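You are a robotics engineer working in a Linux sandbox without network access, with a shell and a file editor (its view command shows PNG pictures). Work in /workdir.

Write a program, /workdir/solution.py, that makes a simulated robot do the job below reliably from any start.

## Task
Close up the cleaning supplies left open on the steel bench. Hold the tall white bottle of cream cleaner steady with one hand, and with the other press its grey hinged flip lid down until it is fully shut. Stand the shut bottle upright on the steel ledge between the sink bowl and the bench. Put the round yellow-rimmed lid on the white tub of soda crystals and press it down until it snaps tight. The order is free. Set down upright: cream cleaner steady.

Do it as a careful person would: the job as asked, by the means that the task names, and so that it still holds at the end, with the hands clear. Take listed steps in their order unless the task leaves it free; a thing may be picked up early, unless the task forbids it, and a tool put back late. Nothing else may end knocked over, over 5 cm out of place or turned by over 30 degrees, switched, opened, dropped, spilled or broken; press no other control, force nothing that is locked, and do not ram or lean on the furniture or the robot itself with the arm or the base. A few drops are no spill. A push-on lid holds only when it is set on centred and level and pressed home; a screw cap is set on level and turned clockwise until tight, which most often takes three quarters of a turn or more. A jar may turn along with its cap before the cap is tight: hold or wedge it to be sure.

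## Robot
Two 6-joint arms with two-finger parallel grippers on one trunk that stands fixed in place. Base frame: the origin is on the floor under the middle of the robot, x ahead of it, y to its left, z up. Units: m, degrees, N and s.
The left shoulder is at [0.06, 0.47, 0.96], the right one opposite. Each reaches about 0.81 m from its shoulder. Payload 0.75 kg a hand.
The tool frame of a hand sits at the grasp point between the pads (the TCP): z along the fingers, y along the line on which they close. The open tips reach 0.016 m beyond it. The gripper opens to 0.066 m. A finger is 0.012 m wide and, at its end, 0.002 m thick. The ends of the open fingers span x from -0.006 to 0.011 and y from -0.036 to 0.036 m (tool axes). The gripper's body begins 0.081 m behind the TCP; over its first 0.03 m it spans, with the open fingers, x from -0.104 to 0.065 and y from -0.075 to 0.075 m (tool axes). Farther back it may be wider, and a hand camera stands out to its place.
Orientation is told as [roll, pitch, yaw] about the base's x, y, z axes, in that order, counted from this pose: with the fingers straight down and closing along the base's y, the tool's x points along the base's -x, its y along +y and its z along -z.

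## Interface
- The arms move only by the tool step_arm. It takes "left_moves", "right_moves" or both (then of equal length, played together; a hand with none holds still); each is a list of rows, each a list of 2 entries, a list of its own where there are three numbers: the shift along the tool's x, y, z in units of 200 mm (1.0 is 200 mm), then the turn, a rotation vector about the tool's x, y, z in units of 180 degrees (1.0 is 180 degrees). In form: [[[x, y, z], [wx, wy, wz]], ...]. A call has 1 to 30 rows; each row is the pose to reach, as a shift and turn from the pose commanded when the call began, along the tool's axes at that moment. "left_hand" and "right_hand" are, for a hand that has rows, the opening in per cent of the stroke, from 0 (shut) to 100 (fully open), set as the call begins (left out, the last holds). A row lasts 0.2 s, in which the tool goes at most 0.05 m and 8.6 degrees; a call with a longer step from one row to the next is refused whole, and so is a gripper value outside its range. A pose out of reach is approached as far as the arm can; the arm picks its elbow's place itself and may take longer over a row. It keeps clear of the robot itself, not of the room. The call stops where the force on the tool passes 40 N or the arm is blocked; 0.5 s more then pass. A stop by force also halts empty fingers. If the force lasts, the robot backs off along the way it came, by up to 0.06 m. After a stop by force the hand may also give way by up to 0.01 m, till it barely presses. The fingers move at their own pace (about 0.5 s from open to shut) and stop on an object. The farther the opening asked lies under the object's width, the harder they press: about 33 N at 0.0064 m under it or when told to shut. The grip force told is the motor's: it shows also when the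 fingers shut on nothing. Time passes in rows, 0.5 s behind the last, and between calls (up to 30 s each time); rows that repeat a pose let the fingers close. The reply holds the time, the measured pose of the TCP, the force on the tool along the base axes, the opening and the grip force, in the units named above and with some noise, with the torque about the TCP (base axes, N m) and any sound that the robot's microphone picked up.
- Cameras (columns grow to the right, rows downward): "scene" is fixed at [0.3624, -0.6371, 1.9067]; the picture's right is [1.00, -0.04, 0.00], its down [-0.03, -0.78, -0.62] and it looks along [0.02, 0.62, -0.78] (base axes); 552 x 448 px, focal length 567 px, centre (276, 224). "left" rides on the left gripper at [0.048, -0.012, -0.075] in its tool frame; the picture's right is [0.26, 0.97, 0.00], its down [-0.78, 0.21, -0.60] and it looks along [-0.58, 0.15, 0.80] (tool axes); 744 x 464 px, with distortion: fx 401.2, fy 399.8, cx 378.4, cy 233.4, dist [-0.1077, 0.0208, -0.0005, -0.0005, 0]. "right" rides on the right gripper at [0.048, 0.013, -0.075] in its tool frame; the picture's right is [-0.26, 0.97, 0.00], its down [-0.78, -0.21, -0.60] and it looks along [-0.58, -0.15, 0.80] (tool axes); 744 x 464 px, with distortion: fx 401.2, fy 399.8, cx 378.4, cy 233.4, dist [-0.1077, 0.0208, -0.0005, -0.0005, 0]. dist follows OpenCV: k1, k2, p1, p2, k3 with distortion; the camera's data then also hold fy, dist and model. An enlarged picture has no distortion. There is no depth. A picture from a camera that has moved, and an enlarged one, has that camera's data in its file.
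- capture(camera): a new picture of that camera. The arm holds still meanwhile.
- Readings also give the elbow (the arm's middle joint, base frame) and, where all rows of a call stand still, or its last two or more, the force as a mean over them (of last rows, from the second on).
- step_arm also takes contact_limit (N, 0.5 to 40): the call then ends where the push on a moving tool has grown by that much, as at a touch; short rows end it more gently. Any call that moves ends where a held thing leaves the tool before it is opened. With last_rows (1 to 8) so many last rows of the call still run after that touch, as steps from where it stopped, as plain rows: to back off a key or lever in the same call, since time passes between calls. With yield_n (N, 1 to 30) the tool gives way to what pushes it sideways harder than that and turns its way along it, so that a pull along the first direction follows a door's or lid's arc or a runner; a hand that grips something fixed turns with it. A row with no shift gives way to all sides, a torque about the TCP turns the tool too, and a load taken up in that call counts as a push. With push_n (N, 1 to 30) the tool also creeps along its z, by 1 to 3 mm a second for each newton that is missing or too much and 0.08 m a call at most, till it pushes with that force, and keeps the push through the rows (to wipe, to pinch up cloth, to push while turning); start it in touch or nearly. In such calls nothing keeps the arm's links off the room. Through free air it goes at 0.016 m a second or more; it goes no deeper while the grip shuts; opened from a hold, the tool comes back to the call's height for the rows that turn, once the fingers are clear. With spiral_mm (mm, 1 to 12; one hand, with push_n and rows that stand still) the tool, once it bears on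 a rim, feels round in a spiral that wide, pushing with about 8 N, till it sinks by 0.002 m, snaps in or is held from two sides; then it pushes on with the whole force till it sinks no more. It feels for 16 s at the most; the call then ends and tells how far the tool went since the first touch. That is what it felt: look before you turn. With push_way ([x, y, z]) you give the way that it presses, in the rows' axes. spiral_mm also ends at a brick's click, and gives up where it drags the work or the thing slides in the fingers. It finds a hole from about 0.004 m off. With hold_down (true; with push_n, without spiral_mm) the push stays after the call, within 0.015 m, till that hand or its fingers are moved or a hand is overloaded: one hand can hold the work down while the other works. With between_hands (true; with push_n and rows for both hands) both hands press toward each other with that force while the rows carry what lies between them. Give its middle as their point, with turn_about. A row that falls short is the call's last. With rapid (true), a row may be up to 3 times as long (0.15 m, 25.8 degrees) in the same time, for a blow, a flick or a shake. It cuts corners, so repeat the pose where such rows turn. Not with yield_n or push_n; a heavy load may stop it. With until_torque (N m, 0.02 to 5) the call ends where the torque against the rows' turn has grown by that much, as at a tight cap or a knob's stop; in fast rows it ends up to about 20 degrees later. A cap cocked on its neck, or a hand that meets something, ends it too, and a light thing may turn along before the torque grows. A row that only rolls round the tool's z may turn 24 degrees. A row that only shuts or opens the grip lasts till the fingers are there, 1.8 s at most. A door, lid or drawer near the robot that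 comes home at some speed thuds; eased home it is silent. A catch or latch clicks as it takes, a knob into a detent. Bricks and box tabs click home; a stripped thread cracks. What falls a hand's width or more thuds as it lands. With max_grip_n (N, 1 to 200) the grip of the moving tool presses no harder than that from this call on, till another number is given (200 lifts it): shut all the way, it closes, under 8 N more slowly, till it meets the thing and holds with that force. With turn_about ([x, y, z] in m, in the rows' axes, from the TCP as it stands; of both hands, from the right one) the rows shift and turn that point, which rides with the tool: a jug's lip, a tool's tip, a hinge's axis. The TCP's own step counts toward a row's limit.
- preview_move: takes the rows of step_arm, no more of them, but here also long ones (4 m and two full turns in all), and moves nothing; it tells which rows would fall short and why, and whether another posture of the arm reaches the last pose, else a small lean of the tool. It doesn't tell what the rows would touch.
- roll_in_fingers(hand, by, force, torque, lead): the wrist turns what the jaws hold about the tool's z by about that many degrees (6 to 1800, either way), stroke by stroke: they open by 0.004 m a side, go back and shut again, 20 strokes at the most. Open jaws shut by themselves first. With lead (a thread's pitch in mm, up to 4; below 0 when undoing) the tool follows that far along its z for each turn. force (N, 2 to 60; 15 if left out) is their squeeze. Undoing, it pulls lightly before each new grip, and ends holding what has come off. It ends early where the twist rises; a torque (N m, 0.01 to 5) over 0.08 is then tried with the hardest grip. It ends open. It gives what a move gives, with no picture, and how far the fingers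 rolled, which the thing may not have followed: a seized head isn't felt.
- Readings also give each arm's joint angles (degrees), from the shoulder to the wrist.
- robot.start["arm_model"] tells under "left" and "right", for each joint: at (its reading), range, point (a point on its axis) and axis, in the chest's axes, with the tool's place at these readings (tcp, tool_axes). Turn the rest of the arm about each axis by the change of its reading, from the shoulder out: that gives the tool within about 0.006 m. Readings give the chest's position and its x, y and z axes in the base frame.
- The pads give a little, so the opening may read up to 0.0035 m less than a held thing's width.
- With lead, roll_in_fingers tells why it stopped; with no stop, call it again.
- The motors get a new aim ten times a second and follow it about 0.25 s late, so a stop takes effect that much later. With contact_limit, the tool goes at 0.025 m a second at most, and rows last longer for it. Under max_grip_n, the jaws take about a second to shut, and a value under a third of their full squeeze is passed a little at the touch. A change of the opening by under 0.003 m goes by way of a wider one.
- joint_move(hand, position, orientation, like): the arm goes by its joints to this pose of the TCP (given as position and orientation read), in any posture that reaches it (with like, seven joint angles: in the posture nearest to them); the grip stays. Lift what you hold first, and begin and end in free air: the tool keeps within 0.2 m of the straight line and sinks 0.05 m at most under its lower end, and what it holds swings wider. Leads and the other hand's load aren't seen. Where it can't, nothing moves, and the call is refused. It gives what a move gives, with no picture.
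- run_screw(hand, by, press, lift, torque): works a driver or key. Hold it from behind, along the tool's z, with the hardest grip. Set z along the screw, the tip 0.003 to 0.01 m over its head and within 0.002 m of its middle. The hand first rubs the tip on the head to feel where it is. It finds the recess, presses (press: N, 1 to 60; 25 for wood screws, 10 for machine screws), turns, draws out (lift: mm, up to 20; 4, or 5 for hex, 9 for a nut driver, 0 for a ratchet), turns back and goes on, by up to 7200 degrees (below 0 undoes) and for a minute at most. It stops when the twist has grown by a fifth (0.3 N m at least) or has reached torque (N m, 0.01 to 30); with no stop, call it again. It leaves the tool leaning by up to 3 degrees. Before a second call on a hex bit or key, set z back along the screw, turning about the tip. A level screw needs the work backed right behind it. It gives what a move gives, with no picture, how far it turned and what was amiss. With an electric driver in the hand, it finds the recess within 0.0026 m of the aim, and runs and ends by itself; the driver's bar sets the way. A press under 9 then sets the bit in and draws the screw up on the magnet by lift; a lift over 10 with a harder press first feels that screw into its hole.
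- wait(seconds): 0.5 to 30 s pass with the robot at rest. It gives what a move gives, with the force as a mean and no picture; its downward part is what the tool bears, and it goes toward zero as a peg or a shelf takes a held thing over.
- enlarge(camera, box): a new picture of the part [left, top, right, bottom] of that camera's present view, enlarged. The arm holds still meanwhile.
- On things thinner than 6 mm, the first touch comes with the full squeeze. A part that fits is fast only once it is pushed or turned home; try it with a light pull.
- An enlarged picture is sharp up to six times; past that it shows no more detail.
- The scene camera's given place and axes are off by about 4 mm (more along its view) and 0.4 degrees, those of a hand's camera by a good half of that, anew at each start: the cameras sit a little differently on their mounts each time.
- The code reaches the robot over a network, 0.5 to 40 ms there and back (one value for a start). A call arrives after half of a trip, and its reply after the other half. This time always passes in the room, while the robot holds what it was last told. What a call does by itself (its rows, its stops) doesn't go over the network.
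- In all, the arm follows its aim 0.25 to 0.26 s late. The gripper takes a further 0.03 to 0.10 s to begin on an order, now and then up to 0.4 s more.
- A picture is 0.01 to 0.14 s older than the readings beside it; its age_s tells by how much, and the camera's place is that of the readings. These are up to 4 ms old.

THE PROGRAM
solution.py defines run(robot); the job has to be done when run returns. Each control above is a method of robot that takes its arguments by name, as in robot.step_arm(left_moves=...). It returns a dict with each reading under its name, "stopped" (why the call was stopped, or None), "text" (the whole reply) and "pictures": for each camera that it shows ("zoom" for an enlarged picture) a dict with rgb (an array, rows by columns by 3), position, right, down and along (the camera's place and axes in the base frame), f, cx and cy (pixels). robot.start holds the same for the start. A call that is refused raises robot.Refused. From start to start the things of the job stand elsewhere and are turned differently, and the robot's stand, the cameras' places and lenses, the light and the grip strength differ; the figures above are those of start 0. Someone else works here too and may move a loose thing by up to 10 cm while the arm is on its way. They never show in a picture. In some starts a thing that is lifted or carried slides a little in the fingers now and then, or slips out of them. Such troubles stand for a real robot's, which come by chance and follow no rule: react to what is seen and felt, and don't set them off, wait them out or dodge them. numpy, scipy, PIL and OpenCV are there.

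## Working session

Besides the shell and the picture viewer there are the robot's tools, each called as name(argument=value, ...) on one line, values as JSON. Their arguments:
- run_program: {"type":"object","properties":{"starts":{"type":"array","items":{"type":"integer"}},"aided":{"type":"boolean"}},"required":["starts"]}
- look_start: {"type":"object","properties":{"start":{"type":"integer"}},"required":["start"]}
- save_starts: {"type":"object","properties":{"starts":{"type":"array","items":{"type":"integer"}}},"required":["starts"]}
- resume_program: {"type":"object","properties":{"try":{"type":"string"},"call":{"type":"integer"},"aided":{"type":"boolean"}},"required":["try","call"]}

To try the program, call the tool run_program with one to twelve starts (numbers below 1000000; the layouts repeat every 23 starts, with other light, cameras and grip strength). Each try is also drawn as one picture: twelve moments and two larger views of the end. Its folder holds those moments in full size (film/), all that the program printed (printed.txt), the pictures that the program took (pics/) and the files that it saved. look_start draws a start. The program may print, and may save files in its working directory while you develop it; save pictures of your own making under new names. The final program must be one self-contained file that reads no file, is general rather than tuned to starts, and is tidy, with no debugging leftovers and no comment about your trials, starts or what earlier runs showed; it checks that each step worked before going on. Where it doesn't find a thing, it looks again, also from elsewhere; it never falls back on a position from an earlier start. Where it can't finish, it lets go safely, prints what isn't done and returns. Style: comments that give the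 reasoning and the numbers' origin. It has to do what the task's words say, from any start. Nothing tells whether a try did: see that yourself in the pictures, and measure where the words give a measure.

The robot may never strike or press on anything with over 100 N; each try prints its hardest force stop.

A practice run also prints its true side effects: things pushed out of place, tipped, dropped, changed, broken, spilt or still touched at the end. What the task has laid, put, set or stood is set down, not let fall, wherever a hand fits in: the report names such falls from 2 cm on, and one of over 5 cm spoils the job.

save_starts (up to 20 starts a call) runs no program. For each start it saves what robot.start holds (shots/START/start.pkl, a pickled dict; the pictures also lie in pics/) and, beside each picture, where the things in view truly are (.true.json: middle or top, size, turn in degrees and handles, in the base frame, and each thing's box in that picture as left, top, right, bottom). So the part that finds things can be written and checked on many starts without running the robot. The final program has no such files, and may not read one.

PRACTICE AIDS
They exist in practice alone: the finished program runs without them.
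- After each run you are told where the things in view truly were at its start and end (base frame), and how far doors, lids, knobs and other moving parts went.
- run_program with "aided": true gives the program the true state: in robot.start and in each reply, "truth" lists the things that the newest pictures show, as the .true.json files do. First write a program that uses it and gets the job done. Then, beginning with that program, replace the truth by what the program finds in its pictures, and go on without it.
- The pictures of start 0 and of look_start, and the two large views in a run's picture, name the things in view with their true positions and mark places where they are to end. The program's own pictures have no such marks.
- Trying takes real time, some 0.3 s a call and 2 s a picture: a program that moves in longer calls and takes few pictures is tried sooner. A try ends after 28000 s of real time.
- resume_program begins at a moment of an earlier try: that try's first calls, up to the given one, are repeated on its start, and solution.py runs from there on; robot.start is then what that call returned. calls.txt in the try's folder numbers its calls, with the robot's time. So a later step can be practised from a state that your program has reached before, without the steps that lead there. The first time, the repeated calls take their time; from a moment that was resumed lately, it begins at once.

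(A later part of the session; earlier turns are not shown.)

```bash
cd /workdir && sed -n 420,1000p solution.py
```

```text
    """The pose of concentric circles from edge pixels; `spread` (rad) is the doubt in `normal`."""
    rays = view.rays(np.concatenate(edges))
    radius = np.concatenate([np.full(len(e), r) for e, r in zip(edges, radii)])
    axes = levelled(normal)

    def pose(x):
        return centre + x[:3] / 1000, unit(normal + (x[3] * axes[:, 0] + x[4] * axes[:, 1]) / 100)

    def misses(x):
        middle, n = pose(x)
        spokes = view.eye + rays * (((middle - view.eye) @ n) / (rays @ n))[:, None] - middle
        return np.linalg.norm(spokes, axis=1) - radius

    def misfit(x):
        # Stray pixels count less and less with their distance; the doubt in the normal does not.
        miss = misses(x) / noise
        return np.r_[miss * np.sqrt(2 / (1 + np.hypot(1, miss))), x[3:] / 100 / spread]

    x = least_squares(misfit, np.zeros(5)).x
    return (*pose(x), np.abs(misses(x)))


def find_lid(view, height, normal=UP, spread=0.1):
    """Middle and normal of the lid's label, or None. `height` is only a first guess at its z."""
    best = None
    for pixels in band_outlines(view):
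        # A circle through the outline; its size tells how far off the lid truly is.
        flat = view.on_plane(pixels, height * UP)[:, :2]
        a, b, c = np.linalg.lstsq(np.c_[2 * flat, np.ones(len(flat))], np.sum(flat ** 2, 1), rcond=None)[0]
        size = np.sqrt(max(c + a * a + b * b, 1e-6)) / BAND_RADII[0]
        if not 0.4 < size < 2.5:
            continue
        centre = view.eye + (np.array([a, b, height]) - view.eye) / size
        centre, tilted, _ = fit_rings(view, [pixels], [BAND_RADII[0] - 0.0005], centre, normal, spread / 4, 0.001)
        for reach in (0.003, 0.0025, 0.0022):
            edges = band_edges(view, centre, tilted, reach)
            if min(map(len, edges)) < 25:
                break
            centre, tilted, miss = fit_rings(view, edges, BAND_RADII, centre, tilted, spread, 0.0002)
        else:
            fitting = int(np.sum(miss < 0.0004))
            if fitting > 60 and (best is None or fitting > best[2]):
                best = (centre, tilted, fitting)
            if fitting > 200:                       # of 240 points on the two edges
                break
    return best


def bite_on_lid(view, centre, normal):
    """How far in from its rim a finger lies on the lid; 0 if there is none on the label."""
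    grid = np.moveaxis(np.mgrid[-0.045:0.045:0.0005, -0.045:0.045:0.0005], 0, 2)
    radius = np.linalg.norm(grid, axis=2)
    colour = sample(view.rgb, view.pixels(centre + grid @ levelled(normal)[:, :2].T))
    red, _, blue = np.moveaxis(colour / np.median(colour[radius < 0.038], axis=0), 2, 0)
    # Against the white of the label the finger is black, while the print is blue or thin.
    dark = ndimage.binary_opening((blue < 0.4) & (blue < 1.6 * red) & (radius < 0.045), iterations=2)
    return LID_RADIUS - radius[dark].min(initial=LID_RADIUS)


def hide_lid(view, centre, normal):
    """Blanks the lid out of the picture: its blue band could pass for a stripe of the tub."""
    angles = np.linspace(0, 2 * np.pi, 40)
    outline = np.concatenate([ring(centre + z * normal, LID_RADIUS, angles, normal)
                              for z in (TOP_OVER_LABEL, -LABEL_OVER_SKIRT)])
    cv2.fillConvexPoly(view.rgb, cv2.convexHull(np.int32(view.pixels(outline))), (np.nan,) * 3)


# ---------------------------------------------------------------- the bottle's cap in pictures

# Measured in close pictures. The "collar" is the grey ring under the flip lid; the bottle's place
# is told by the collar's middle.
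COLLAR_RADIUS = 0.0165
COLLAR_HEIGHT = 0.020
COLLAR_OVER_FOOT = 0.275
HINGE = (0.015, 0.0121)                             # out from the axis, up from the collar's middle
CUP_RADII = (0.0124, 0.0111)                        # the flip lid at its rim and at its top
CUP_SPAN = (0.0025, 0.0128)                         # their heights over the hinge, when shut


def cap_tones(view, blur):
    """Brightness and blueness, both as logarithms. The cap is about 0.17 bluer than white."""
    soft = np.log(cv2.GaussianBlur(view.rgb, (0, 0), blur) + 6)
    return np.dstack([soft.mean(2), soft[..., 2] - soft[..., 0]])


def spot_collars(view, height, farthest):
    """Rough places where a hand camera sees a bluish grey block on a white shoulder, best first."""
    tones = cap_tones(view, 1.5)
    rays = unit(view.rays(np.mgrid[8:view.size[0]:4, 8:view.size[1]:4].reshape(2, -1).T))
    places = (view.eye + rays * np.geomspace(0.07, farthest, 24)[:, None, None]).reshape(-1, 3)
    distance = np.linalg.norm(places - view.eye, axis=1, keepdims=True)
    # The camera's height may be told wrong by 0.025 m and its tilt by 0.13 rad.
    possible = np.abs(places[:, 2] - height) < 0.025 + 0.13 * distance[:, 0]
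    places, distance = places[possible], distance[possible]
    across = unit(np.cross(UP, places - view.eye))
    slack = 2.5 * distance / view.focal[0]          # keeps the probes clear of the blurred edges

    def tone(spots):
        return sample(tones, view.pixels([places + x * across + z * UP for x, z in spots]))

    inner, outer, low = 0.0155 - slack, 0.0195 + slack, -0.013 - slack
    collar = tone([(-inner, -0.006), (0, -0.006), (inner, -0.006), (-inner, 0.005), (inner, 0.005)])
    shoulder = tone([(-0.015, low), (0, low - 0.002), (0.015, low), (-0.02, -0.03), (0, -0.03), (0.02, -0.03)])
    beside = tone([(-outer, -0.003), (-outer, 0.005), (outer, -0.003), (outer, 0.005)])
    blue = np.median(collar[..., 1], axis=0)
    score = (np.clip(shoulder[..., 0].min(0) - collar[..., 0].max(0), -1, 0.8)
             + np.clip((collar[..., 1].min(0) - beside[..., 1]) / 0.15, -1, 1).mean(0)
             - np.abs(blue - shoulder[..., 1].mean(0) - 0.17) / 0.3 - np.ptp(collar[..., 1], axis=0) / 0.3)
    # The flip lid's black inside over the grey nozzle looks alike, but for being darker.
    white = np.percentile(tones[::4, ::4, 0], 99.5)
    score -= np.maximum(white - 0.5 - np.median(shoulder[..., 0], axis=0), 0) / 0.4
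    score -= np.maximum(white - 1.8 - collar[..., 0].min(0), 0) / 0.4
    for _ in range(4):
        if score.max(initial=0) < 0.75:             # the cap scores 1 and more, a fingertip 0.6
            return
        best = score.argmax()
        yield places[best]
        score[np.linalg.norm(places - places[best], axis=1) < 0.15 * distance[best]] = 0


def collar_outline(eye, middle, lean, flare):
    """Points along five edges, with the way out of each: the collar's two sides, the two sides
    of the white shoulder under it (which widens by `flare` a unit of height), its lower edge."""
    across = unit(np.cross(UP, middle - eye))
    up = unit(UP + lean * across)
    across = unit(np.cross(up, middle - eye))
    front = np.cross(up, across)
    behind = np.arcsin(COLLAR_RADIUS / max(np.linalg.norm((middle - eye)[:2]), 0.03))
    foot = middle - COLLAR_HEIGHT / 2 * up
    sides = [s * np.cos(behind) * across + np.sin(behind) * front for s in (-1, 1)]
    steps = np.linspace(0, 1, 12)[:, None]
    over, under, arc = 0.002 + 0.014 * steps, 0.001 + 0.004 * steps, 2.2 * steps - 1.1
    edges = ([foot + over * up + COLLAR_RADIUS * side for side in sides]
             + [foot - under * up + (COLLAR_RADIUS - 0.0005 + flare * under) * side for side in sides]
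             + [foot + COLLAR_RADIUS * (np.sin(arc) * across + np.cos(arc) * front)])
    return np.array(edges), np.array([-across, across, -across, across, -up])[:, None]


def collar_match(view, tones, points, outward):
    """On how many of its five edges an outline parts grey from white, or either from the room."""
    # The shoulder is twice as bright as the collar or more. Lines on the wall have no such faces.
    over, under = (np.median(sample(tones, view.pixels(points[4] + z * UP))[:, 0]) for z in (0.008, -0.008))
    if under - over < np.log(1.4):
        return 0.0
    clear = 0.0004 + 2 * np.linalg.norm(points[4, 6] - view.eye) / view.focal[0]
    inner, outer = (sample(tones, view.pixels(points + s * clear * outward)) for s in (-1, 1))
    grey, step = np.median(inner[4], axis=0), outer - inner
    sides = np.hypot(step[:2, :, 0] / 0.3, step[:2, :, 1] / 0.1) * (np.abs(inner[:2, :, 1] - grey[1]) < 0.09)
    shoulders = -step[2:4, :, 0] / 0.3 * (inner[2:4, :, 0] > grey[0] + 0.3)
    return np.clip(np.concatenate([sides, shoulders, step[4:, :, 0] / 0.6]), 0, 1).mean(1).sum()


def fit_collar(view, tones, middle):
    """Fits the outline to the edges near a rough place: its match, the collar's middle and its axis."""
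    def outline(x):
        return collar_outline(view.eye, middle + x[:3] / 1000, x[3] / 100, 0.8 + x[4] / 10)

    pose = np.zeros(5)
    for stage, reach in enumerate((0.007, 0.007, 0.007, 0.004, 0.002)):
        points, outward = outline(pose)
        offsets = np.linspace(-reach, reach, 81)
        pixels = view.pixels(points + offsets[:, None, None, None] * outward)
        pitch = np.linalg.norm(pixels[1] - pixels[0], axis=-1).mean()
        tone = ndimage.gaussian_filter1d(sample(tones, pixels), 1.5 / pitch, axis=0, order=1) * 4 / pitch
        slope = ndimage.gaussian_filter1d(sample(view.rgb, pixels), 1 / pitch, axis=0, order=1) / pitch
        # Outward, it gets less blue at the sides, darker at the shoulder, brighter at the lower edge.
        likely = np.concatenate([-tone[:, :2, :, 1] / 0.1, -tone[:, 2:4, :, 0] / 0.4, tone[:, 4:, :, 0] / 0.5], 1)
        strength = np.sqrt(np.linalg.norm(slope, axis=-1)) * np.clip(likely, 0.05, 1)
        for side in (0, 1) if stage else ():
            # The tap may stand right behind a side: a true side has the white shoulder under it.
            under = points[side, 0] - 0.0035 * UP + (offsets[:, None] - 0.001) * outward[side]
            light = np.minimum.accumulate(sample(tones, view.pixels(under))[:, 0])
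            strength[:, side] *= np.clip(1 + (light - light[0]) / 0.5, 0.1, 1)[:, None]
        shared = ndimage.maximum_filter1d(strength.mean(2), 7, axis=0)     # by the other points of an edge
        strength *= 0.5 + 0.5 * shared[..., None] / (strength.max() + 1e-6)
        found = np.take_along_axis(pixels, strength.argmax(0)[None, ..., None], 0)[0]
        good = (strength.max(0) > 0.3) & view.inside(found, 3)
        out = unit(pixels[-1] - pixels[0])
        weight = good * np.array([1, 1, 0.6, 0.6, 1])[:, None] * (stage > 0 or np.array([1, 1, 0, 0, 1])[:, None])

        def miss(x):
            return np.sum((view.pixels(outline(x)[0]) - found) * out, -1)

        pose = least_squares(lambda x: np.r_[(miss(x) * weight).ravel(), 0.02 * x[:3], 0.1 * x[3], 0.3 * x[4]],
                             pose, loss="cauchy").x
    fitting = np.sum(good & (np.abs(miss(pose)) < 1.5), 1)
    whole = (fitting[:2] + fitting[2:4]).min() >= 7 and fitting[:2].max() >= 6 and fitting[4] >= 6
    match = whole * collar_match(view, tones, *outline(pose))
    middle = middle + pose[:3] / 1000
    return match, middle, unit(UP + pose[3] / 100 * unit(np.cross(UP, middle - view.eye)))


def find_collar(view, height, farthest, expected=None):
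    """The collar's middle and its axis, or None. A fit may catch on what lies behind the cap, so
    it is begun from several places, till one matches nearly all round."""
    places, best = spot_collars(view, height, farthest), 2.9        # other things match on two edges or so
    if expected is not None:
        across = unit(np.cross(UP, expected - view.eye))
        steps = ((0, 0), (-0.007, 0), (0.007, 0), (0, -0.008), (0, 0.008), (-0.013, 0), (0.013, 0))
        places, best = itertools.chain((expected + x * across + z * UP for x, z in steps), places), 2.6
    tones, found = cap_tones(view, 0.8), None
    for place in places:
        match, *collar = fit_collar(view, tones, place)
        if match > best:
            best, found = match, collar
        if match > 4.3:
            break
    return found


def flip_lid_points(middle, up, hinge, angle):
    """The flip lid's rim, its top edge and its thumb tab, with the hinge at that bearing."""
    back = levelled(up) @ heading(hinge)
    side = np.cross(up, back)
    ahead = -np.cos(angle) * back + np.sin(angle) * up
    normal = np.sin(angle) * back + np.cos(angle) * up
    centre = middle + HINGE[0] * back + HINGE[1] * up + HINGE[0] * ahead
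    around = np.linspace(0, 2 * np.pi, 20, endpoint=False)[:, None]
    spokes = np.cos(around) * ahead + np.sin(around) * side
    rim, top = (centre + r * spokes + n * normal for r, n in zip(CUP_RADII, CUP_SPAN))
    tab = np.array([centre + a * ahead + s * side + n * normal
                    for a in (0.011, 0.016) for s in (-0.004, 0.004) for n in (0.0085, 0.011)])
    return rim, top, tab


def flip_lid_scores(view, middle, up, hinges, angles):
    """How well each hinge bearing and opening angle explains the cap-coloured pixels (about 0..1)."""
    tones = cap_tones(view, 1.0)
    across = unit(np.cross(up, middle - view.eye))
    # A patch of 70 by 50 mm over the collar, drawn at three pixels a millimetre.
    grid = np.mgrid[0:150, 0:210] / 3000
    patch = sample(tones, view.pixels(middle + (grid[1, ..., None] - 0.035) * across + grid[0, ..., None] * up))
    ahead = np.cross(across, up)

    def covered(points):
        rays = points - view.eye
        flat = view.eye + rays * (((middle - view.eye) @ ahead) / (rays @ ahead))[:, None] - middle
        corners = (np.stack([flat @ across + 0.035, flat @ up], 1) * 3000 * 16).astype(np.int32)
        return cv2.fillConvexPoly(np.zeros((150, 210), np.uint8), cv2.convexHull(corners), 1, shift=4) > 0

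    around = np.linspace(0, 2 * np.pi, 24)
    fixed = covered(np.concatenate([ring(middle + z * up, COLLAR_RADIUS, around, up) for z in (-0.01, 0.01)]))
    light, blue = np.median(patch[:12, 70:140], axis=(0, 1))
    for radius, top in ((0.0105, 0.013), (0.0043, 0.021)):                # the step and the nozzle
        fixed |= covered(np.concatenate([ring(middle + z * up, radius, around, up) for z in (0, top)]))
    dark = np.clip((light - 0.55 - patch[..., 0]) / 0.3, -1, 1) * ~fixed
    capped = np.clip((patch[..., 1] - blue + 0.085) / 0.05, -1, 1) * ~fixed
    scores = np.zeros((len(hinges), len(angles)))
    for i, hinge in enumerate(hinges):
        for j, angle in enumerate(angles):
            rim, top, tab = flip_lid_points(middle, up, hinge, angle)
            cup = covered(np.concatenate([rim, top]))
            scores[i, j] = capped[cup | covered(tab)].sum()
            if (top - rim).mean(0) @ (view.eye - rim.mean(0)) < 0:         # the dark inside shows
                inside = covered(rim.mean(0) + 0.85 * (rim - rim.mean(0)))
                scores[i, j] += (np.maximum(capped, dark) - capped + 0.5 * dark)[inside].sum()
    return scores / 4000


# ---------------------------------------------------------------- the tub in pictures

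# Measured in enlarged pictures: the rim shows as a thin bright line, with a blue stripe under it.
TUB_HEIGHT = 0.107
RIM_RADIUS = 0.0541
STRIPE = (0.0531, 0.0132)                           # its radius, and how far it lies under the rim
< truncated lines 266-292 >
...nner, on, outer):
        return (on - np.minimum(inner, outer)) / 0.15

    light, blue = soft.mean(2), soft[..., 2] - soft[..., 0]
    toward = bearing(view.eye - middle)
    near, far = toward + np.linspace(-1.1, 1.1, 22), toward + np.pi + np.linspace(-1.9, 1.9, 30)
    stripe = evidence(blue, STRIPE, near, lambda inner, on, outer: (on - np.maximum(inner, outer)) / 0.08)
    if covered:
        # The near rim has the white wall outside it. What is darker on the outside is the foot.
        near_rim = evidence(light, (RIM_RADIUS, 0), near, lambda inner, on, outer: (on - inner) / 0.15)
        far_rim = evidence(light, (RIM_RADIUS, 0), far, bright_line)
        foot = evidence(blue, FOOT_STRIPE, near, lambda inner, on, outer: (on - outer) / 0.25)
        unmoved = np.exp(-np.sum((step * grid[margin:-margin, margin:-margin] / 0.007) ** 2, 2))
        score = 0.15 * near_rim + 0.25 * far_rim + 0.3 * stripe + 0.3 * foot + 0.05 * unmoved
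    else:
        rim = evidence(light, (RIM_RADIUS, 0), np.linspace(0, 2 * np.pi, 48, endpoint=False), bright_line)
        score = 0.6 * rim + 0.4 * ndimage.maximum_filter(stripe, 3)
    score = ndimage.gaussian_filter(score, 0.6)
    peaks = np.argwhere(score == ndimage.maximum_filter(score, int(0.04 / step)))
    peaks = sorted(peaks, key=lambda at: -score[tuple(at)])[:3]
    return [(score[tuple(at)], middle + step * np.r_[at - count, 0]) for at in peaks]


def fit_tub(view, middle, spread):
    """Middle and normal of the open tub's rim from a rough place, or None. `spread` (rad) is the
    doubt in the camera's tilt, and so in the rim's distance and size."""
    pixel = np.linalg.norm(middle - view.eye) / view.focal[0]
    light = np.log(cv2.GaussianBlur(view.rgb.mean(2), (0, 0), 0.6) + 8)
    angles, normal = np.linspace(0, 2 * np.pi, 150, endpoint=False), UP
    for reach in (0.003 + 0.03 * spread, 0.0025, 0.0015):
        radii = RIM_RADIUS + np.arange(-reach - 0.002, reach + 0.002, 0.0001)
        pixels = view.pixels(ring(middle, radii, angles, normal))
        profile = sample(light, pixels)
        # A line, not a step: brighter than what lies on either side.
        lift = profile[20:-20] - np.maximum(profile[8:-32], profile[32:-8])
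        step = profile[20:-20] - np.minimum(profile[8:-32], profile[32:-8])
        strength = np.sqrt(np.maximum(lift, 0) * np.maximum(step, 0))
        found = pixels[20 + strength.argmax(0), np.arange(len(angles))]
        good = (strength.max(0) > 0.03) & view.inside(found)
        if good.sum() < 50:
            return None
        middle, normal, miss = fit_rings(view, [found[good]], [RIM_RADIUS], middle, normal, spread, 0.0003)
    fits = np.sum(miss < max(0.0005, pixel)) > 75 and np.arccos(normal[2]) < 0.02 + 1.5 * spread
    return (middle, normal) if fits else None


# ---------------------------------------------------------------- the bench and the ledge in pictures

# The fitted furniture, measured once. Where the robot stands in front of it is found anew.
BENCH_TOP = 0.888
LEDGE_TOP = 0.880
LEDGE_FROM_FRONT = 0.355                            # its middle, from the front edge of the bench
LEDGE_TO_BOWL = 0.075                               # from its middle to the bowl, on the left
LEDGE_TO_JOINT = 0.110                              # and to the joint with the bench, on the right
STRIP = 0.002                                       # the pitch at which lines are searched for


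def strips(view, origin, along, length, width):
    """Log brightness on a level patch: rows run along `along`, and follow each other leftward."""
    across, ahead = np.mgrid[0:width:STRIP, 0:length:2 * STRIP]
    pixels = view.pixels(origin + ahead[..., None] * along + across[..., None] * np.cross(UP, along))
    light = sample(np.log(cv2.GaussianBlur(view.rgb.mean(2), (0, 0), 0.6) + 8), pixels)
    return np.where(view.inside(pixels), ndimage.uniform_filter1d(light, 3, axis=1), np.nan)


def rises(light, rows):
    """How much brighter it is so many rows on than so many rows back."""
    rise = np.roll(light, -rows, 0) - np.roll(light, rows, 0)
    rise[:rows] = rise[-rows:] = np.nan
    return rise


def find_edge(view, y, slant):
    """The x of the bench's front edge at this y, or None. The edge runs within `slant` (rad) of
    the base's y."""
    scores, nearest = [], 0.18
    for angle in np.arange(-slant, slant + 1e-6, 0.006):
        along = np.cross(heading(angle), UP)
        light = strips(view, np.array([nearest, y, BENCH_TOP]) - 0.25 * along, along, 0.5, 0.34)
        # The steel is brighter than the cupboard under it, and has no lines of its own for 0.11 m.
        rise = np.minimum(np.fmax(rises(light, 2), 2 * (light - np.roll(light, 2, 0))), rises(light, 6) + 0.05)
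        share = np.nan_to_num(np.clip(rise / 0.25, 0, 1)).mean(1)
        lines = np.nan_to_num(np.clip(np.abs(rises(light, 1)) / 0.25, 0, 1)).mean(1)
        scores.append([share[k] - lines[k + 5:k + 55].max() for k in range(len(lines) - 40)])
    score = np.max(scores, axis=0)
    # Marks on the steel score under 0.12. The robot's own table may score more, but it ends
    # nearer, so the farthest edge is the one.
    edges = np.flatnonzero((score > 0.22) & (score == ndimage.maximum_filter1d(score, 19)))
    return nearest + STRIP * edges[-1] if len(edges) else None


def find_ledge(view, front, slant):
    """The middle of the ledge, from the bowl's edge and the joint on either side of it; or None."""
    best = (0.1, None)
    for angle in np.arange(-slant, slant + 1e-6, 0.006):
        along = heading(angle)
        origin = np.array([front + 0.03, -0.05, LEDGE_TOP + 0.003])
        light = strips(view, origin, along, 0.5, 0.6)
        bowl = np.nan_to_num(np.clip(-rises(light, 2)[:, 25:] / 0.15, 0, 1))
        groove = np.minimum(np.roll(light, 2, 0), np.roll(light, -2, 0)) - light
        joint = np.nan_to_num(np.clip(groove / 0.06, 0, 1))
        bowl, joint = (ndimage.maximum_filter1d(share - ndimage.median_filter(share, 21), 5)
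                       for share in (bowl.mean(1), joint.mean(1)))
        rows = np.arange(round(LEDGE_TO_JOINT / STRIP), len(bowl) - round(LEDGE_TO_BOWL / STRIP))
        score = np.sqrt(np.maximum(bowl[rows + round(LEDGE_TO_BOWL / STRIP)], 0)
                        * np.maximum(joint[rows - round(LEDGE_TO_JOINT / STRIP)], 0))
        row = rows[score.argmax()]
        if score.max() > max(best[0], 1.4 * score[np.abs(rows - row) > 10].max()):
            # The ledge runs along the base's x: take its y where it was seen best, near the front.
            y = (origin + 0.2 * along + row * STRIP * np.cross(UP, along))[1]
            best = (score.max(), np.array([front + LEDGE_FROM_FRONT, y, LEDGE_TOP]))
    return best[1]


# ---------------------------------------------------------------- the bottle

COLLAR_GRIP = np.array([0.002, 0.0, 0.006])         # where the collar's middle is held, in tool axes
COLLAR_OPENING = 0.027                              # squeezes the collar fully, but spares the 25 mm flip lid
HOLDING_DIP = np.radians(20)                        # any steeper, the fingers meet the flip lid
PRESSING_DIPS = np.radians([28, 24, 20, 16])        # flatter reaches farther; at 12 the finger lies flat
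HANDS_APART = np.radians(52)                        # least azimuth of each hand when both are at the cap
BOTTLE_LOAD = np.radians([0, -0.85, -0.55, 0, -0.5, 0])     # measured extra lag of the joints
CARRY_HEIGHT = 0.016                                # a bottle that slips from here stays standing
CARRY_STEP = 0.03                                   # its top dragged this far, it leans by 6 degrees
CARRY_SPEED = 0.05
HINGES = np.radians(np.arange(0, 360, 7.5))         # the bearings and openings of the flip lid that are tried
OPENINGS = np.radians([0, 4, 8, 12, 16, 20, 30, 40, 50, 60, 75, 90])
AJAR = np.radians(6)                                # the pictures tell the opening to 4 degrees


def see_collar(arm, expected):
    """The picture, the collar's middle and its axis."""
    view = arm.look()
    found = find_collar(view, expected[2], 0.45, expected)
    if found is None:
        raise Trouble(f"the {arm.side} camera does not see the bottle's cap")
    return view, *found


def look_out(arm, azimuth, radius):
    """Points the hand outward from its shoulder, from over the height of the bottle."""
    azimuth = np.radians(azimuth)
    arm.move(SHOULDER[arm.side] + radius * heading(azimuth) + 0.27 * UP, tool_axes(azimuth, np.radians(32)),
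             speed=0.25, opening=STROKE)


def search_bottle(left):
    """Roughly where the cap is."""
    for azimuth, radius in ((-52, 0.28), (-64, 0.3), (-38, 0.3), (-22, 0.3), (-76, 0.32), (-52, 0.38)):
        look_out(left, azimuth, radius)
        found = find_collar(left.look(), BENCH_TOP + COLLAR_OVER_FOOT, 0.7)
        if found is not None:
            return found[0]
    raise Trouble("no standing bottle is to be seen")


def azimuth_to(arm, collar):
    """Straight out from the shoulder, but leaving room for the other hand at the cap."""
    azimuth = bearing(collar - SHOULDER[arm.side])
    return max(azimuth, HANDS_APART) if arm.side == "right" else min(azimuth, -HANDS_APART)


def face_collar(arm, collar, azimuth):
    """Brings the open hand to 0.16 m from the cap and returns the collar as seen from there."""
    for aside in (0.0, 0.02, -0.02, 0.0):
        expected = np.r_[collar[:2], BENCH_TOP + COLLAR_OVER_FOOT]
        arm.move(expected + turn(azimuth * UP) @ [-0.16, aside, 0.04], tool_axes(azimuth, PRESSING_DIPS[0]),
                 speed=0.2, opening=STROKE)
        with contextlib.suppress(Trouble):
            collar = see_collar(arm, expected)[1]
            if np.linalg.norm((collar - expected)[:2]) < 0.04:
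                return collar
    raise Trouble("the bottle is not where it was")


def close_in(arm, collar, axes):
    """Looks at the cap from 55 mm before the grip. Its width tells the distance, and a thing
    behind it can make it look wider: so it looks from a step aside, too, till two views agree."""
    sightings = []
    for aside in (0.0, 0.012, -0.012, 0.02, -0.02):
        arm.move(collar - axes @ (COLLAR_GRIP + [0, -aside, 0.055]), axes, speed=0.08)
        with contextlib.suppress(Trouble):
            view, seen, up = see_collar(arm, collar)
            for other in sightings:
                if np.linalg.norm(seen - other) < 0.003:
                    return view, (seen + other) / 2, up
            sightings.append(seen)
            if np.linalg.norm(seen - collar) > 0.02:        # moved, or seen wrong from afar
                collar = seen
    if len(sightings) < 3:
        raise Trouble(f"the {arm.side} camera does not see the bottle's cap from near by")
    return view, np.median(sightings, axis=0), up


def holds_collar(arm):
    return COLLAR_OPENING + 0.002 < arm.width < 0.036


def grip_collar(arm, collar, axes):
    arm.move(collar - axes @ (COLLAR_GRIP + [0, 0, 0.015]), axes, speed=0.08)
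    view, seen, _ = see_collar(arm, collar)
    if np.linalg.norm(seen - collar) > 0.015:
        raise Trouble("the bottle has been moved")
    ray = unit(seen - view.eye)
    arm.move(seen + ray * (ray @ (collar - seen)) - axes @ COLLAR_GRIP, axes, speed=0.04, within=0.002)
    arm.grip(COLLAR_OPENING, rows=4)
    if not holds_collar(arm):
        raise Trouble("the fingers missed the bottle's collar")


def back_off(arm, distance=0.1):
    """Opens the hand and draws it back along its fingers."""
    arm.relax()
    arm.grip(STROKE, rows=3)
    arm.move(arm.p - distance * arm.axes[:, 2], speed=0.1)


def reach_for_bottle(left, collar):
    """Closes in on the collar with the arm pointing straight at it, as it carries best."""
    azimuth = bearing(collar - SHOULDER[left.side])
    return close_in(left, face_collar(left, collar, azimuth), tool_axes(azimuth, HOLDING_DIP))


def set_bottle_down(arm, height):
    """Lowers the held bottle till it stands, from about this height of the hand on, and lets go."""
    for depth in (0.012, 0.024, 0.036):
        if not holds_collar(arm):
            break
        goal = np.r_[arm.p[:2], height - depth]
        arm.follow([(goal, arm.axes)], speed=0.025)
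        if arm.p[2] > goal[2] + 0.006:
            break
    back_off(arm, 0.075)


def in_steps(way):
    for here, there in zip(way, way[1:]):
        count = int(np.ceil(np.linalg.norm((there - here)[:2]) / CARRY_STEP))
        yield from np.linspace(here, there, count + 1)[1:]


def carry_bottle(arm, way, ledge):
    """Carries the held bottle low through these places, stands it at the last and lets go. It goes
    step by step, to feel that it still has the collar."""
    start, held = arm.pose

    def pose(place):
        axes = turn([0, 0, bearing(place - SHOULDER[arm.side]) - bearing(held[:, 2])]) @ held
        return np.r_[(place - axes @ COLLAR_GRIP)[:2], start[2] + CARRY_HEIGHT], axes

    def surface(y):
        return LEDGE_TOP if y > ledge[1] - LEDGE_TO_JOINT + 0.03 else BENCH_TOP

    arm.load = BOTTLE_LOAD
    try:
        for leg in [(start + CARRY_HEIGHT * UP, held), *map(pose, in_steps([start + held @ COLLAR_GRIP, *way]))]:
            for _ in range(4):
                # After a stop the arm has sagged: lift again before going on.
                lift = [(np.r_[arm.p[:2], leg[0][2]], arm.axes)] if arm.stopped else []
                arrived = arm.follow(lift + [leg], CARRY_SPEED, learn=0.5)
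                if not holds_collar(arm):
                    raise Trouble("the bottle slipped out of the fingers")
                if arrived and abs(arm.p[2] - leg[0][2]) < 0.005:
                    break
            if not arrived:
                raise Trouble(f"the bottle met something: {arm.stopped}")
    finally:
        set_bottle_down(arm, start[2] + surface(arm.p[1]) - surface(start[1]))


def pressing_axes(right, collar, spare=0.0):
    """The steepest hand that reaches over the cap and `spare` farther, or None."""
    azimuth = azimuth_to(right, collar)
    beyond = np.r_[(collar + (0.02 + spare) * heading(azimuth))[:2], BENCH_TOP + COLLAR_OVER_FOOT + 0.08]
    hands = (tool_axes(azimuth, dip) for dip in PRESSING_DIPS)
    return next((axes for axes in hands if right.reaches(beyond, axes)), None)


def bring_in_reach(left, right, collar, front, ledge):
    """Moves a bottle that the right hand can't reach to the nearest free place where it can."""
    def effort(shift):
        # Stretched past 0.63 m, the loaded left arm has so much friction that it reads as a push.
        return np.linalg.norm(shift) + 2 * max(0, np.linalg.norm((collar + shift - SHOULDER["left"])[:2]) - 0.63)

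    right.move(*right.home, speed=0.25)             # neither hand may hide the tub
    look_out(left, -52, 0.28)
    watch = Watch(left.robot, left)
    watch.find_tub()
    joint = ledge[1] - LEDGE_TO_JOINT
    shifts = np.mgrid[-0.35:0.05:0.01, -0.35:0.03:0.01, 0:1].reshape(3, -1).T
```

View /workdir/view/snap.png

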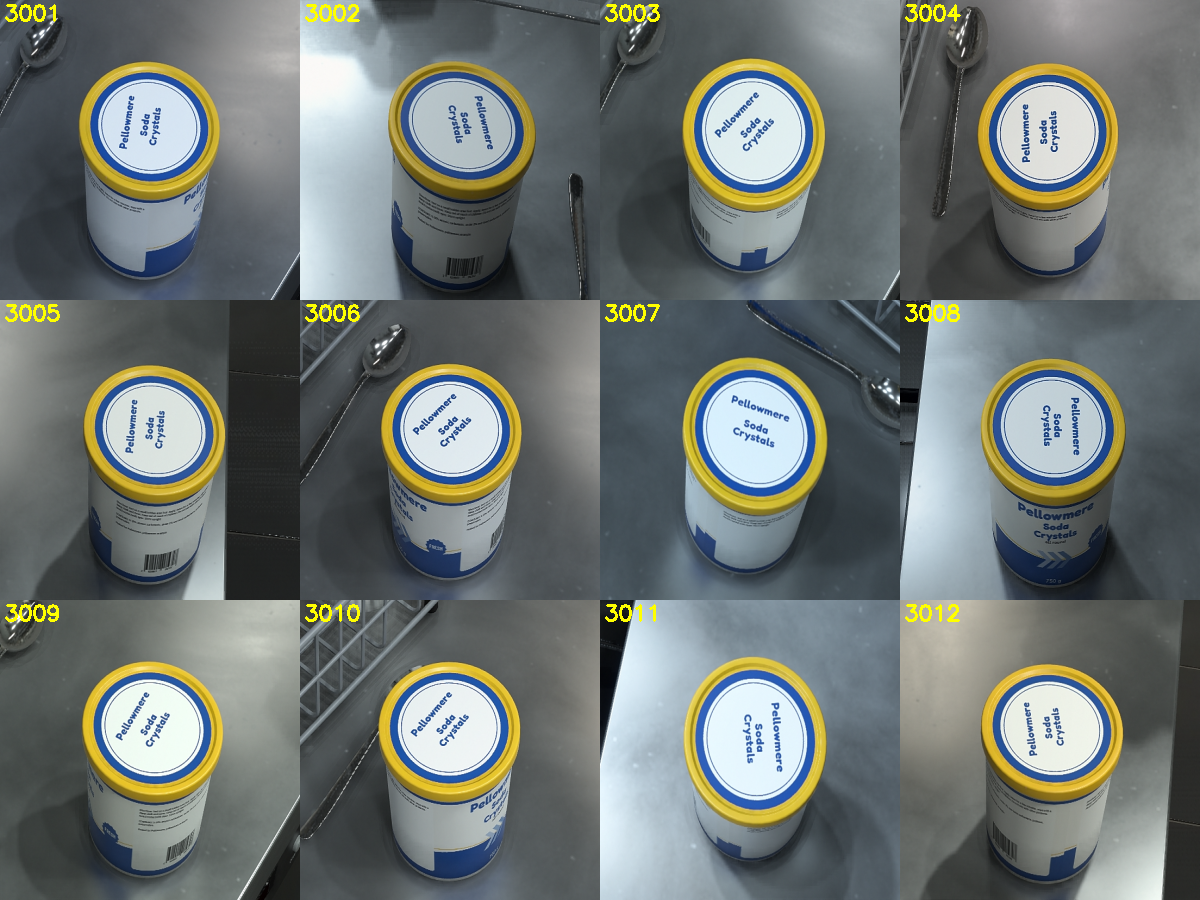

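```bash
cd /workdir && sed -n 1000,1320p solution.py
```

```text
    shifts = np.mgrid[-0.35:0.05:0.01, -0.35:0.03:0.01, 0:1].reshape(3, -1).T
    for shift in sorted(shifts, key=effort):
        # The bottle's foot reaches 0.042 m from its axis; 0.03 m more allow for what is seen wrong.
        # The dish rack takes up the bench from 0.33 m behind its edge.
        place = collar + shift
        path = collar + np.linspace(0.3, 1, 8)[:, None] * shift
        if (0.072 < place[0] - front < 0.258 and place[1] < joint - 0.05
                and np.linalg.norm((path - watch.tub)[:, :2], axis=1).min() > RIM_RADIUS + 0.072
                and pressing_axes(right, place, spare=0.02) is not None):
            off_ledge = [np.r_[place[0], collar[1:]]] if collar[1] > joint else []
            _, collar, _ = reach_for_bottle(left, collar)
            grip_collar(left, collar, left.axes)
            carry_bottle(left, off_ledge + [place], ledge)
            return place
    raise Trouble("there is no free place where both hands reach the bottle")


def press_flip_lid(right, shut, axes, hinge):
    """Presses the flip lid down to where the hand is at `shut`. True if it got there."""
    # Pressed from straight above, a lid this far open may fall back: sweep it over from the hinge's side.
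    back = heading(hinge)
    right.move(shut + 0.03 * back + 0.03 * UP, axes, speed=0.08, within=0.002)
    right.follow([(shut - 0.004 * back, axes)], speed=0.03)
    for depth in (0.008, 0.014, 0.02):              # the arm gives about 1 mm for each newton
        right.follow([(shut - 0.004 * back - depth * UP, axes)], speed=0.02)
        if "click" in right.heard or right.stopped:
            break
    home = abs(right.p[2] - shut[2]) < 0.005
    right.move(shut + 0.02 * UP, axes, speed=0.06)
    return home


def shut_flip_lid(left, right, front, ledge):
    """Holds the bottle by its collar with the left hand and presses the flip lid shut with the
    right. Ends with the left hand still holding it."""
    collar = search_bottle(left)
    collar = face_collar(left, collar, azimuth_to(left, collar))
    if pressing_axes(right, collar) is None:
        collar = bring_in_reach(left, right, collar, front, ledge)
        collar = face_collar(left, collar, azimuth_to(left, collar))
    holding, pressing = tool_axes(azimuth_to(left, collar), HOLDING_DIP), pressing_axes(right, collar, spare=-0.01)
    if pressing is None:
        raise Trouble("the bottle stands out of the right hand's reach")

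    # Each hand's readings are off in their own way, so each measures the cap for itself. The right
    # one does so first: its open fingers would be in the way of the left ones.
    azimuth = azimuth_to(right, collar)
    view, cap, up = close_in(right, face_collar(right, collar, azimuth), pressing)
    if np.linalg.norm((cap - collar)[:2]) > 0.045:
        raise Trouble("the bottle has been moved")
    scores = flip_lid_scores(view, cap, up, HINGES, OPENINGS)
    shut = cap + (HINGE[1] + CUP_SPAN[1]) * UP - pressing @ TIP_CORNER
    waiting = shut - 0.07 * heading(azimuth) + 0.035 * UP
    right.move(waiting, pressing, opening=0.0)

    before, (view, collar, up) = collar, close_in(left, collar, holding)
    if np.linalg.norm(collar - before) > 0.03:
        raise Trouble("the bottle has been moved")
    scores += flip_lid_scores(view, collar, up, HINGES, OPENINGS)
    hinge, opening = np.unravel_index(scores.argmax(), scores.shape)
    grip_collar(left, collar, holding)
    right.heard = ""
    home = press_flip_lid(right, shut, pressing, HINGES[hinge])
    right.move(waiting - 0.06 * heading(azimuth), pressing)
    # A catch that had taken before gives no click.
    if "click" not in right.heard and not (OPENINGS[opening] < 2 * AJAR and home):
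        raise Trouble("the flip lid did not click shut")


def looks_shut(view, collar, up):
    return OPENINGS[flip_lid_scores(view, collar, up, HINGES, OPENINGS).max(0).argmax()] < AJAR


def way_to_ledge(collar, goal, ledge):
    """Away from the tub first. Then inward, clear of the raised rim at the front of the sink. Then
    across to the ledge and along it, since the dish rack stands in the corner between."""
    x, y, z = collar
    joint = ledge[1] - LEDGE_TO_JOINT
    inward = min(max(x, ledge[0] - LEDGE_FROM_FRONT + 0.14), goal[0])
    return np.array([[x, max(y, joint - 0.1), z], [inward, max(y, joint), z], [inward, goal[1], z], goal])


def stand_on_ledge(left, ledge):
    """Takes the bottle, held or not, to the ledge and checks that it stands there. Returns False
    if it is found open again: fingers that slip off the collar can catch the flip lid's tab."""
    # The side toward the bench has the more room; 0.68 m is as far as the arm carries well.
    goal = ledge + [0, -0.01, COLLAR_OVER_FOOT]
    goal[0] = min(goal[0], SHOULDER["left"][0] + np.sqrt(0.68 ** 2 - (goal - SHOULDER["left"])[1] ** 2))

    def in_place(collar):
        return abs(collar[1] - goal[1]) < 0.03 and abs(collar[0] - goal[0]) < 0.05

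    if not holds_collar(left):
        view, collar, up = reach_for_bottle(left, search_bottle(left))
        if not in_place(collar) and looks_shut(view, collar, up):
            grip_collar(left, collar, left.axes)
    if holds_collar(left):
        carry_bottle(left, way_to_ledge(left.p + left.axes @ COLLAR_GRIP, goal, ledge), ledge)
        view, collar, up = close_in(left, goal, left.axes)
    left.move(left.p - 0.03 * left.axes[:, 2], speed=0.1)
    if not looks_shut(view, collar, up):
        return False
    if not in_place(collar) or up[2] < np.cos(0.25):                # the hand's own tilt is in doubt by 0.15
        raise Trouble("the bottle does not stand upright on the ledge")
    return True


def look_for_ledge(robot, left, front):
    """The ledge in the scene camera, or else in the left hand's; that hand has to be empty."""
    look_out(left, -52, 0.28)                       # clear of the lines that are looked for
    ledge = find_ledge(View(robot.capture(camera="scene")["pictures"]["scene"]), front, 0.012)
    if ledge is None:
        left.move(*left.home, speed=0.25)
        left.move([front + 0.08, 0.29, 1.06], tool_axes(np.radians(-25), np.radians(65)), opening=0.0)
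        ledge = find_ledge(left.look(), front, 0.1)
        left.move(*left.home, opening=STROKE)
    if ledge is None:
        raise Trouble("the ledge is not to be seen")
    return ledge


# ---------------------------------------------------------------- the tub's lid

# The lid is wider than the gripper opens, and flat on top. So it is slid till it juts out over the
# bench's edge and is pinched there, one finger over its rim and one under.
INSET = 0.023                                       # of its middle; the edge is rounded for 0.008 m
BITE = 0.021                                        # this deep, its skirt hooks behind the lower pad
SET_BACK = BITE + 0.006                             # laid this far off centre, the finger clears the tub


def lies_level(normal):
    """Only a lid that has dropped over the rim does. With its skirt on it, it tilts by 3 degrees or more."""
    return normal[2] > np.cos(np.radians(2))


class Watch:
    """A camera that stands still and sees the tub, and the lid at it, in enlarged pictures."""

    def __init__(self, robot, left):
        self.robot, self.left = robot, left
        self.cameras = ["scene", "left"]            # in the order in which they are tried
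        self.camera = self.wide = self.tub = self.level = None
        self.bite = 0.0                             # of the finger on the lid, when that was last seen
        self.pushed = np.zeros(3)                   # how far nudges at the lid have slid the tub

    def find_tub(self):
        for self.camera in self.cameras:
            if self.camera == "scene":
                if self.search(0.007):
                    return
            # Aimed a second time, at the tub itself, the hand's camera has all of it in view.
            elif self.aim_and_search(TUB_REGION) and self.aim_and_search(self.tub):
                return
        raise Trouble("the open tub is not to be seen")

    def aim_and_search(self, place):
        """The left camera sees best at 15 degrees over the line of the fingers."""
        stand = np.array([0.28, 0.14, 1.25])
        way = unit(place - TUB_HEIGHT / 2 * UP - stand)
        self.left.move(stand, tool_axes(bearing(way), np.arcsin(-way[2]) + np.radians(15)), speed=0.25)
        return self.search(0.1)

    def search(self, spread):
        self.wide = View(self.robot.capture(camera=self.camera)["pictures"][self.camera])
        return any(self.measure(place, spread) for _, place in spot_tubs(self.wide, TUB_REGION, 0.25, 0.0015))

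    def enlarged(self, place, reach=0.1):
        half = max(reach * self.wide.focal[0] / np.linalg.norm(place - self.wide.eye), self.wide.size[1] / 12)
        pixel = np.clip(self.wide.pixels(place - 0.025 * UP), half, self.wide.size - half)
        box = [int(x) for x in np.r_[pixel - half, pixel + half]]
        return View(self.robot.enlarge(camera=self.camera, box=box)["pictures"]["zoom"])

    def measure(self, place, spread):
        """Finds the open tub's rim near this place. It is level, which corrects the camera's tilt."""
        view = self.enlarged(place)
        score, place = spot_tubs(view, place, 0.02, 0.001)[0]
        found = fit_tub(view, place, spread)
        if found is None or score < 0.53 or abs(found[0][2] - place[2]) > 0.06:     # other things score under 0.45
            return False
        lid = find_lid(view, BENCH_TOP)             # but for the lid, which has a bright rim and a blue band too
        if lid is not None and np.linalg.norm(np.cross(unit(place - view.eye), lid[0] - view.eye)) < 0.025:
            return False
        self.tub, self.level = found[0], levelled(found[1]).T
        return True

    def sight(self, place, reach):
        """The likeliest place of the tub within reach of this one: its score, the place and the lid."""
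        view = self.enlarged(place, reach + 0.08)
        view.turn(self.level, self.tub)
        lid = find_lid(view, place[2] + 0.01, UP, 0.2)
        if lid is not None:
            if lies_level(lid[1]) and abs(lid[0][2] - place[2]) < 0.012:
                return 1.0, np.r_[lid[0][:2], place[2]], lid
            self.bite = bite_on_lid(view, *lid[:2])
            hide_lid(view, *lid[:2])
        score, place = spot_tubs(view, place, reach, 0.0003 + reach / 100, covered=True)[0]
        return score, place, lid

    def lid(self):
        """The lid's label from the middle of the rim, and its normal; None if it isn't at the tub.
        Keeps track of the tub, too."""
        score, place, lid = self.sight(self.tub, 0.02)
        if score < 0.5:                             # half hidden, or moved
            elsewhere = self.sight(self.sight(self.tub, 0.13)[1], 0.02)
            if elsewhere[0] > max(0.45, score + 0.05):
                score, place, lid = elsewhere
        if score < 0.3:
            raise Trouble("the tub is no longer to be seen")
        if np.linalg.norm(place - self.tub) > 0.004:            # half hidden, it is seen to 3 mm
            self.tub = place
        return None if lid is None else (lid[0] - self.tub, lid[1])

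    def lid_lies_on_tub(self):
        with contextlib.suppress(Trouble):
            seen = self.tub is not None and self.lid()
            return bool(seen) and np.linalg.norm(seen[0]) < 0.05
        return False


def see_lid(arm, height, normal=UP):
    """The lid from the hand, or None. The hand's tilt is read wrong by some degrees, which the
    lid's known normal shows: returns the corrected middle, that error and the corrected view."""
    view = arm.look()
    found = find_lid(view, height, normal)
    if found is None:
        return None
    error = levelled(found[1]) @ levelled(normal).T
    view.turn(error.T, arm.p)
    return arm.p + error.T @ (found[0] - arm.p), error, view


def survey(arm, x=0.27, y=-0.3):
    """Points the right camera down at the front of the bench, from above all that stands on it."""
    arm.move([x, y, 1.13], tool_axes(np.radians(15), np.radians(107)), speed=0.25, opening=STROKE)


def look_for_front(robot, arm):
    """The x of the bench's front edge."""
    for y in (-0.33, -0.42):
        survey(arm, y=y)
        front = find_edge(arm.look(), y, 0.12)
        if front is not None:
            return front
    front = find_edge(View(robot.capture(camera="scene")["pictures"]["scene"]), -0.05, 0.012)
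    if front is None:
        raise Trouble("the bench's edge is not to be seen")
    return front


def look_for_lid(arm, bench):
    """The lid on the bench. It shows the hand's tilt and the height of the bench, and with those
    the front edge is seen more truly."""
    for x, y in ((0.27, -0.3), (0.27, -0.22), (0.27, -0.4), (0.35, -0.32), (0.25, -0.14)):
        survey(arm, x, y)
        seen = see_lid(arm, BENCH_TOP + LABEL_OVER_SKIRT)
        if seen is not None and abs(seen[0][2] - BENCH_TOP) < 0.04:
            lid, _, view = seen
            view.eye = view.eye + (BENCH_TOP + LABEL_OVER_SKIRT - lid[2]) * UP
            bench.correct_front(find_edge(view, lid[1], 0.12))
            return lid
    raise Trouble("the tub's lid is not to be seen on the bench")


def hover_over_lid(arm, lid, normal=UP, azimuth=None, steepest=75):
    """Looks at the lid from near by, with the fingers as steep as the arm can work there. Returns
    its middle, in the hand's own readings, and axes that put both fingertips at one height."""
    for aside in (0.0, 0.02, -0.02):
        out = heading(bearing(lid - SHOULDER[arm.side]) if azimuth is None else azimuth)
        for dip in range(steepest, 30, -10):
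            axes = tool_axes(bearing(out), np.radians(dip))
            place = lid - axes @ [-0.025, aside, 0.12]
            if arm.reaches(place, axes) and arm.reaches(lid + 0.06 * out + 0.05 * UP, axes):
                break
        arm.move(place, axes, speed=0.2, opening=STROKE)
        seen = see_lid(arm, lid[2], normal)
        if seen is not None:
            before, lid = lid, seen[0]
            if np.linalg.norm(lid - before) < 0.04:
                return lid, turn(turn_of(seen[1]) @ out * out) @ axes
    raise Trouble("the tub's lid is not where it was")


def drag_lid(arm, lid, axes, shift):
    """Slides the lid with a fingertip on its top. That needs no room beside it, but the tip slips."""
    top = lid + TOP_OVER_LABEL * UP - axes @ TIP_CORNER
    arm.move(top + 0.02 * UP, axes, opening=0.0)
    arm.follow([(top - 0.007 * UP, axes)], speed=0.03)
    # Aiming 5 mm under the touch keeps some 6 N on it.
    arm.follow([(arm.p - 0.005 * UP + shift, axes)], speed=0.05)
    arm.move(arm.p + 0.04 * UP, axes)


def shove_lid(arm, lid, axes, shift, height, opening):
    """Pushes the lid by its rim, with the fingertips at this height. Parted, they keep it on course."""
    way = unit(shift)
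    reach = np.sqrt(LID_RADIUS ** 2 - (opening / 2) ** 2) + 0.005
    touch = np.r_[(lid - reach * way)[:2], height] - axes @ TIP_MIDDLE
    arm.move(touch - 0.016 * way + 0.035 * UP, axes, opening=opening)
    arm.move(touch - 0.016 * way, axes, speed=0.04)
    arm.move(touch + shift, axes, speed=0.025 + 0.2 * np.linalg.norm(shift))
    arm.move(touch + shift - 0.01 * way, axes, speed=0.05)
    arm.move(arm.p + 0.04 * UP, axes)


def way_to_edge(lid, front, tub):
    """The shift that takes the lid to the edge and past the tub, and whether the hand has room to
    push it from behind."""
    def room(shift, behind, needed):
        path = lid + np.linspace(0, 1, 12)[:, None] * shift - behind * unit(shift)
        return np.linalg.norm((path - tub)[:, :2], axis=1).min() - needed

    slants = sorted(np.linspace(-0.7, 0.7, 15), key=abs)
    shifts = [(front + INSET - lid[0]) * np.array([1, slant, 0]) for slant in slants]
    # The gripper's rail is 0.15 m wide and passes at the height of the rim.
    rooms = [(min(room(shift, 0, LID_RADIUS + RIM_RADIUS), 0.03),
              min(room(shift, 0.045, 0.075 + RIM_RADIUS), 0.015)) for shift in shifts]
    best = int(np.argmax([min(lid_room - 0.015, hand_room) for lid_room, hand_room in rooms]))
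    if min(rooms[best]) < -0.008:
        return shifts[int(np.argmax([lid_room for lid_room, _ in rooms]))], False
    return shifts[best], True
```

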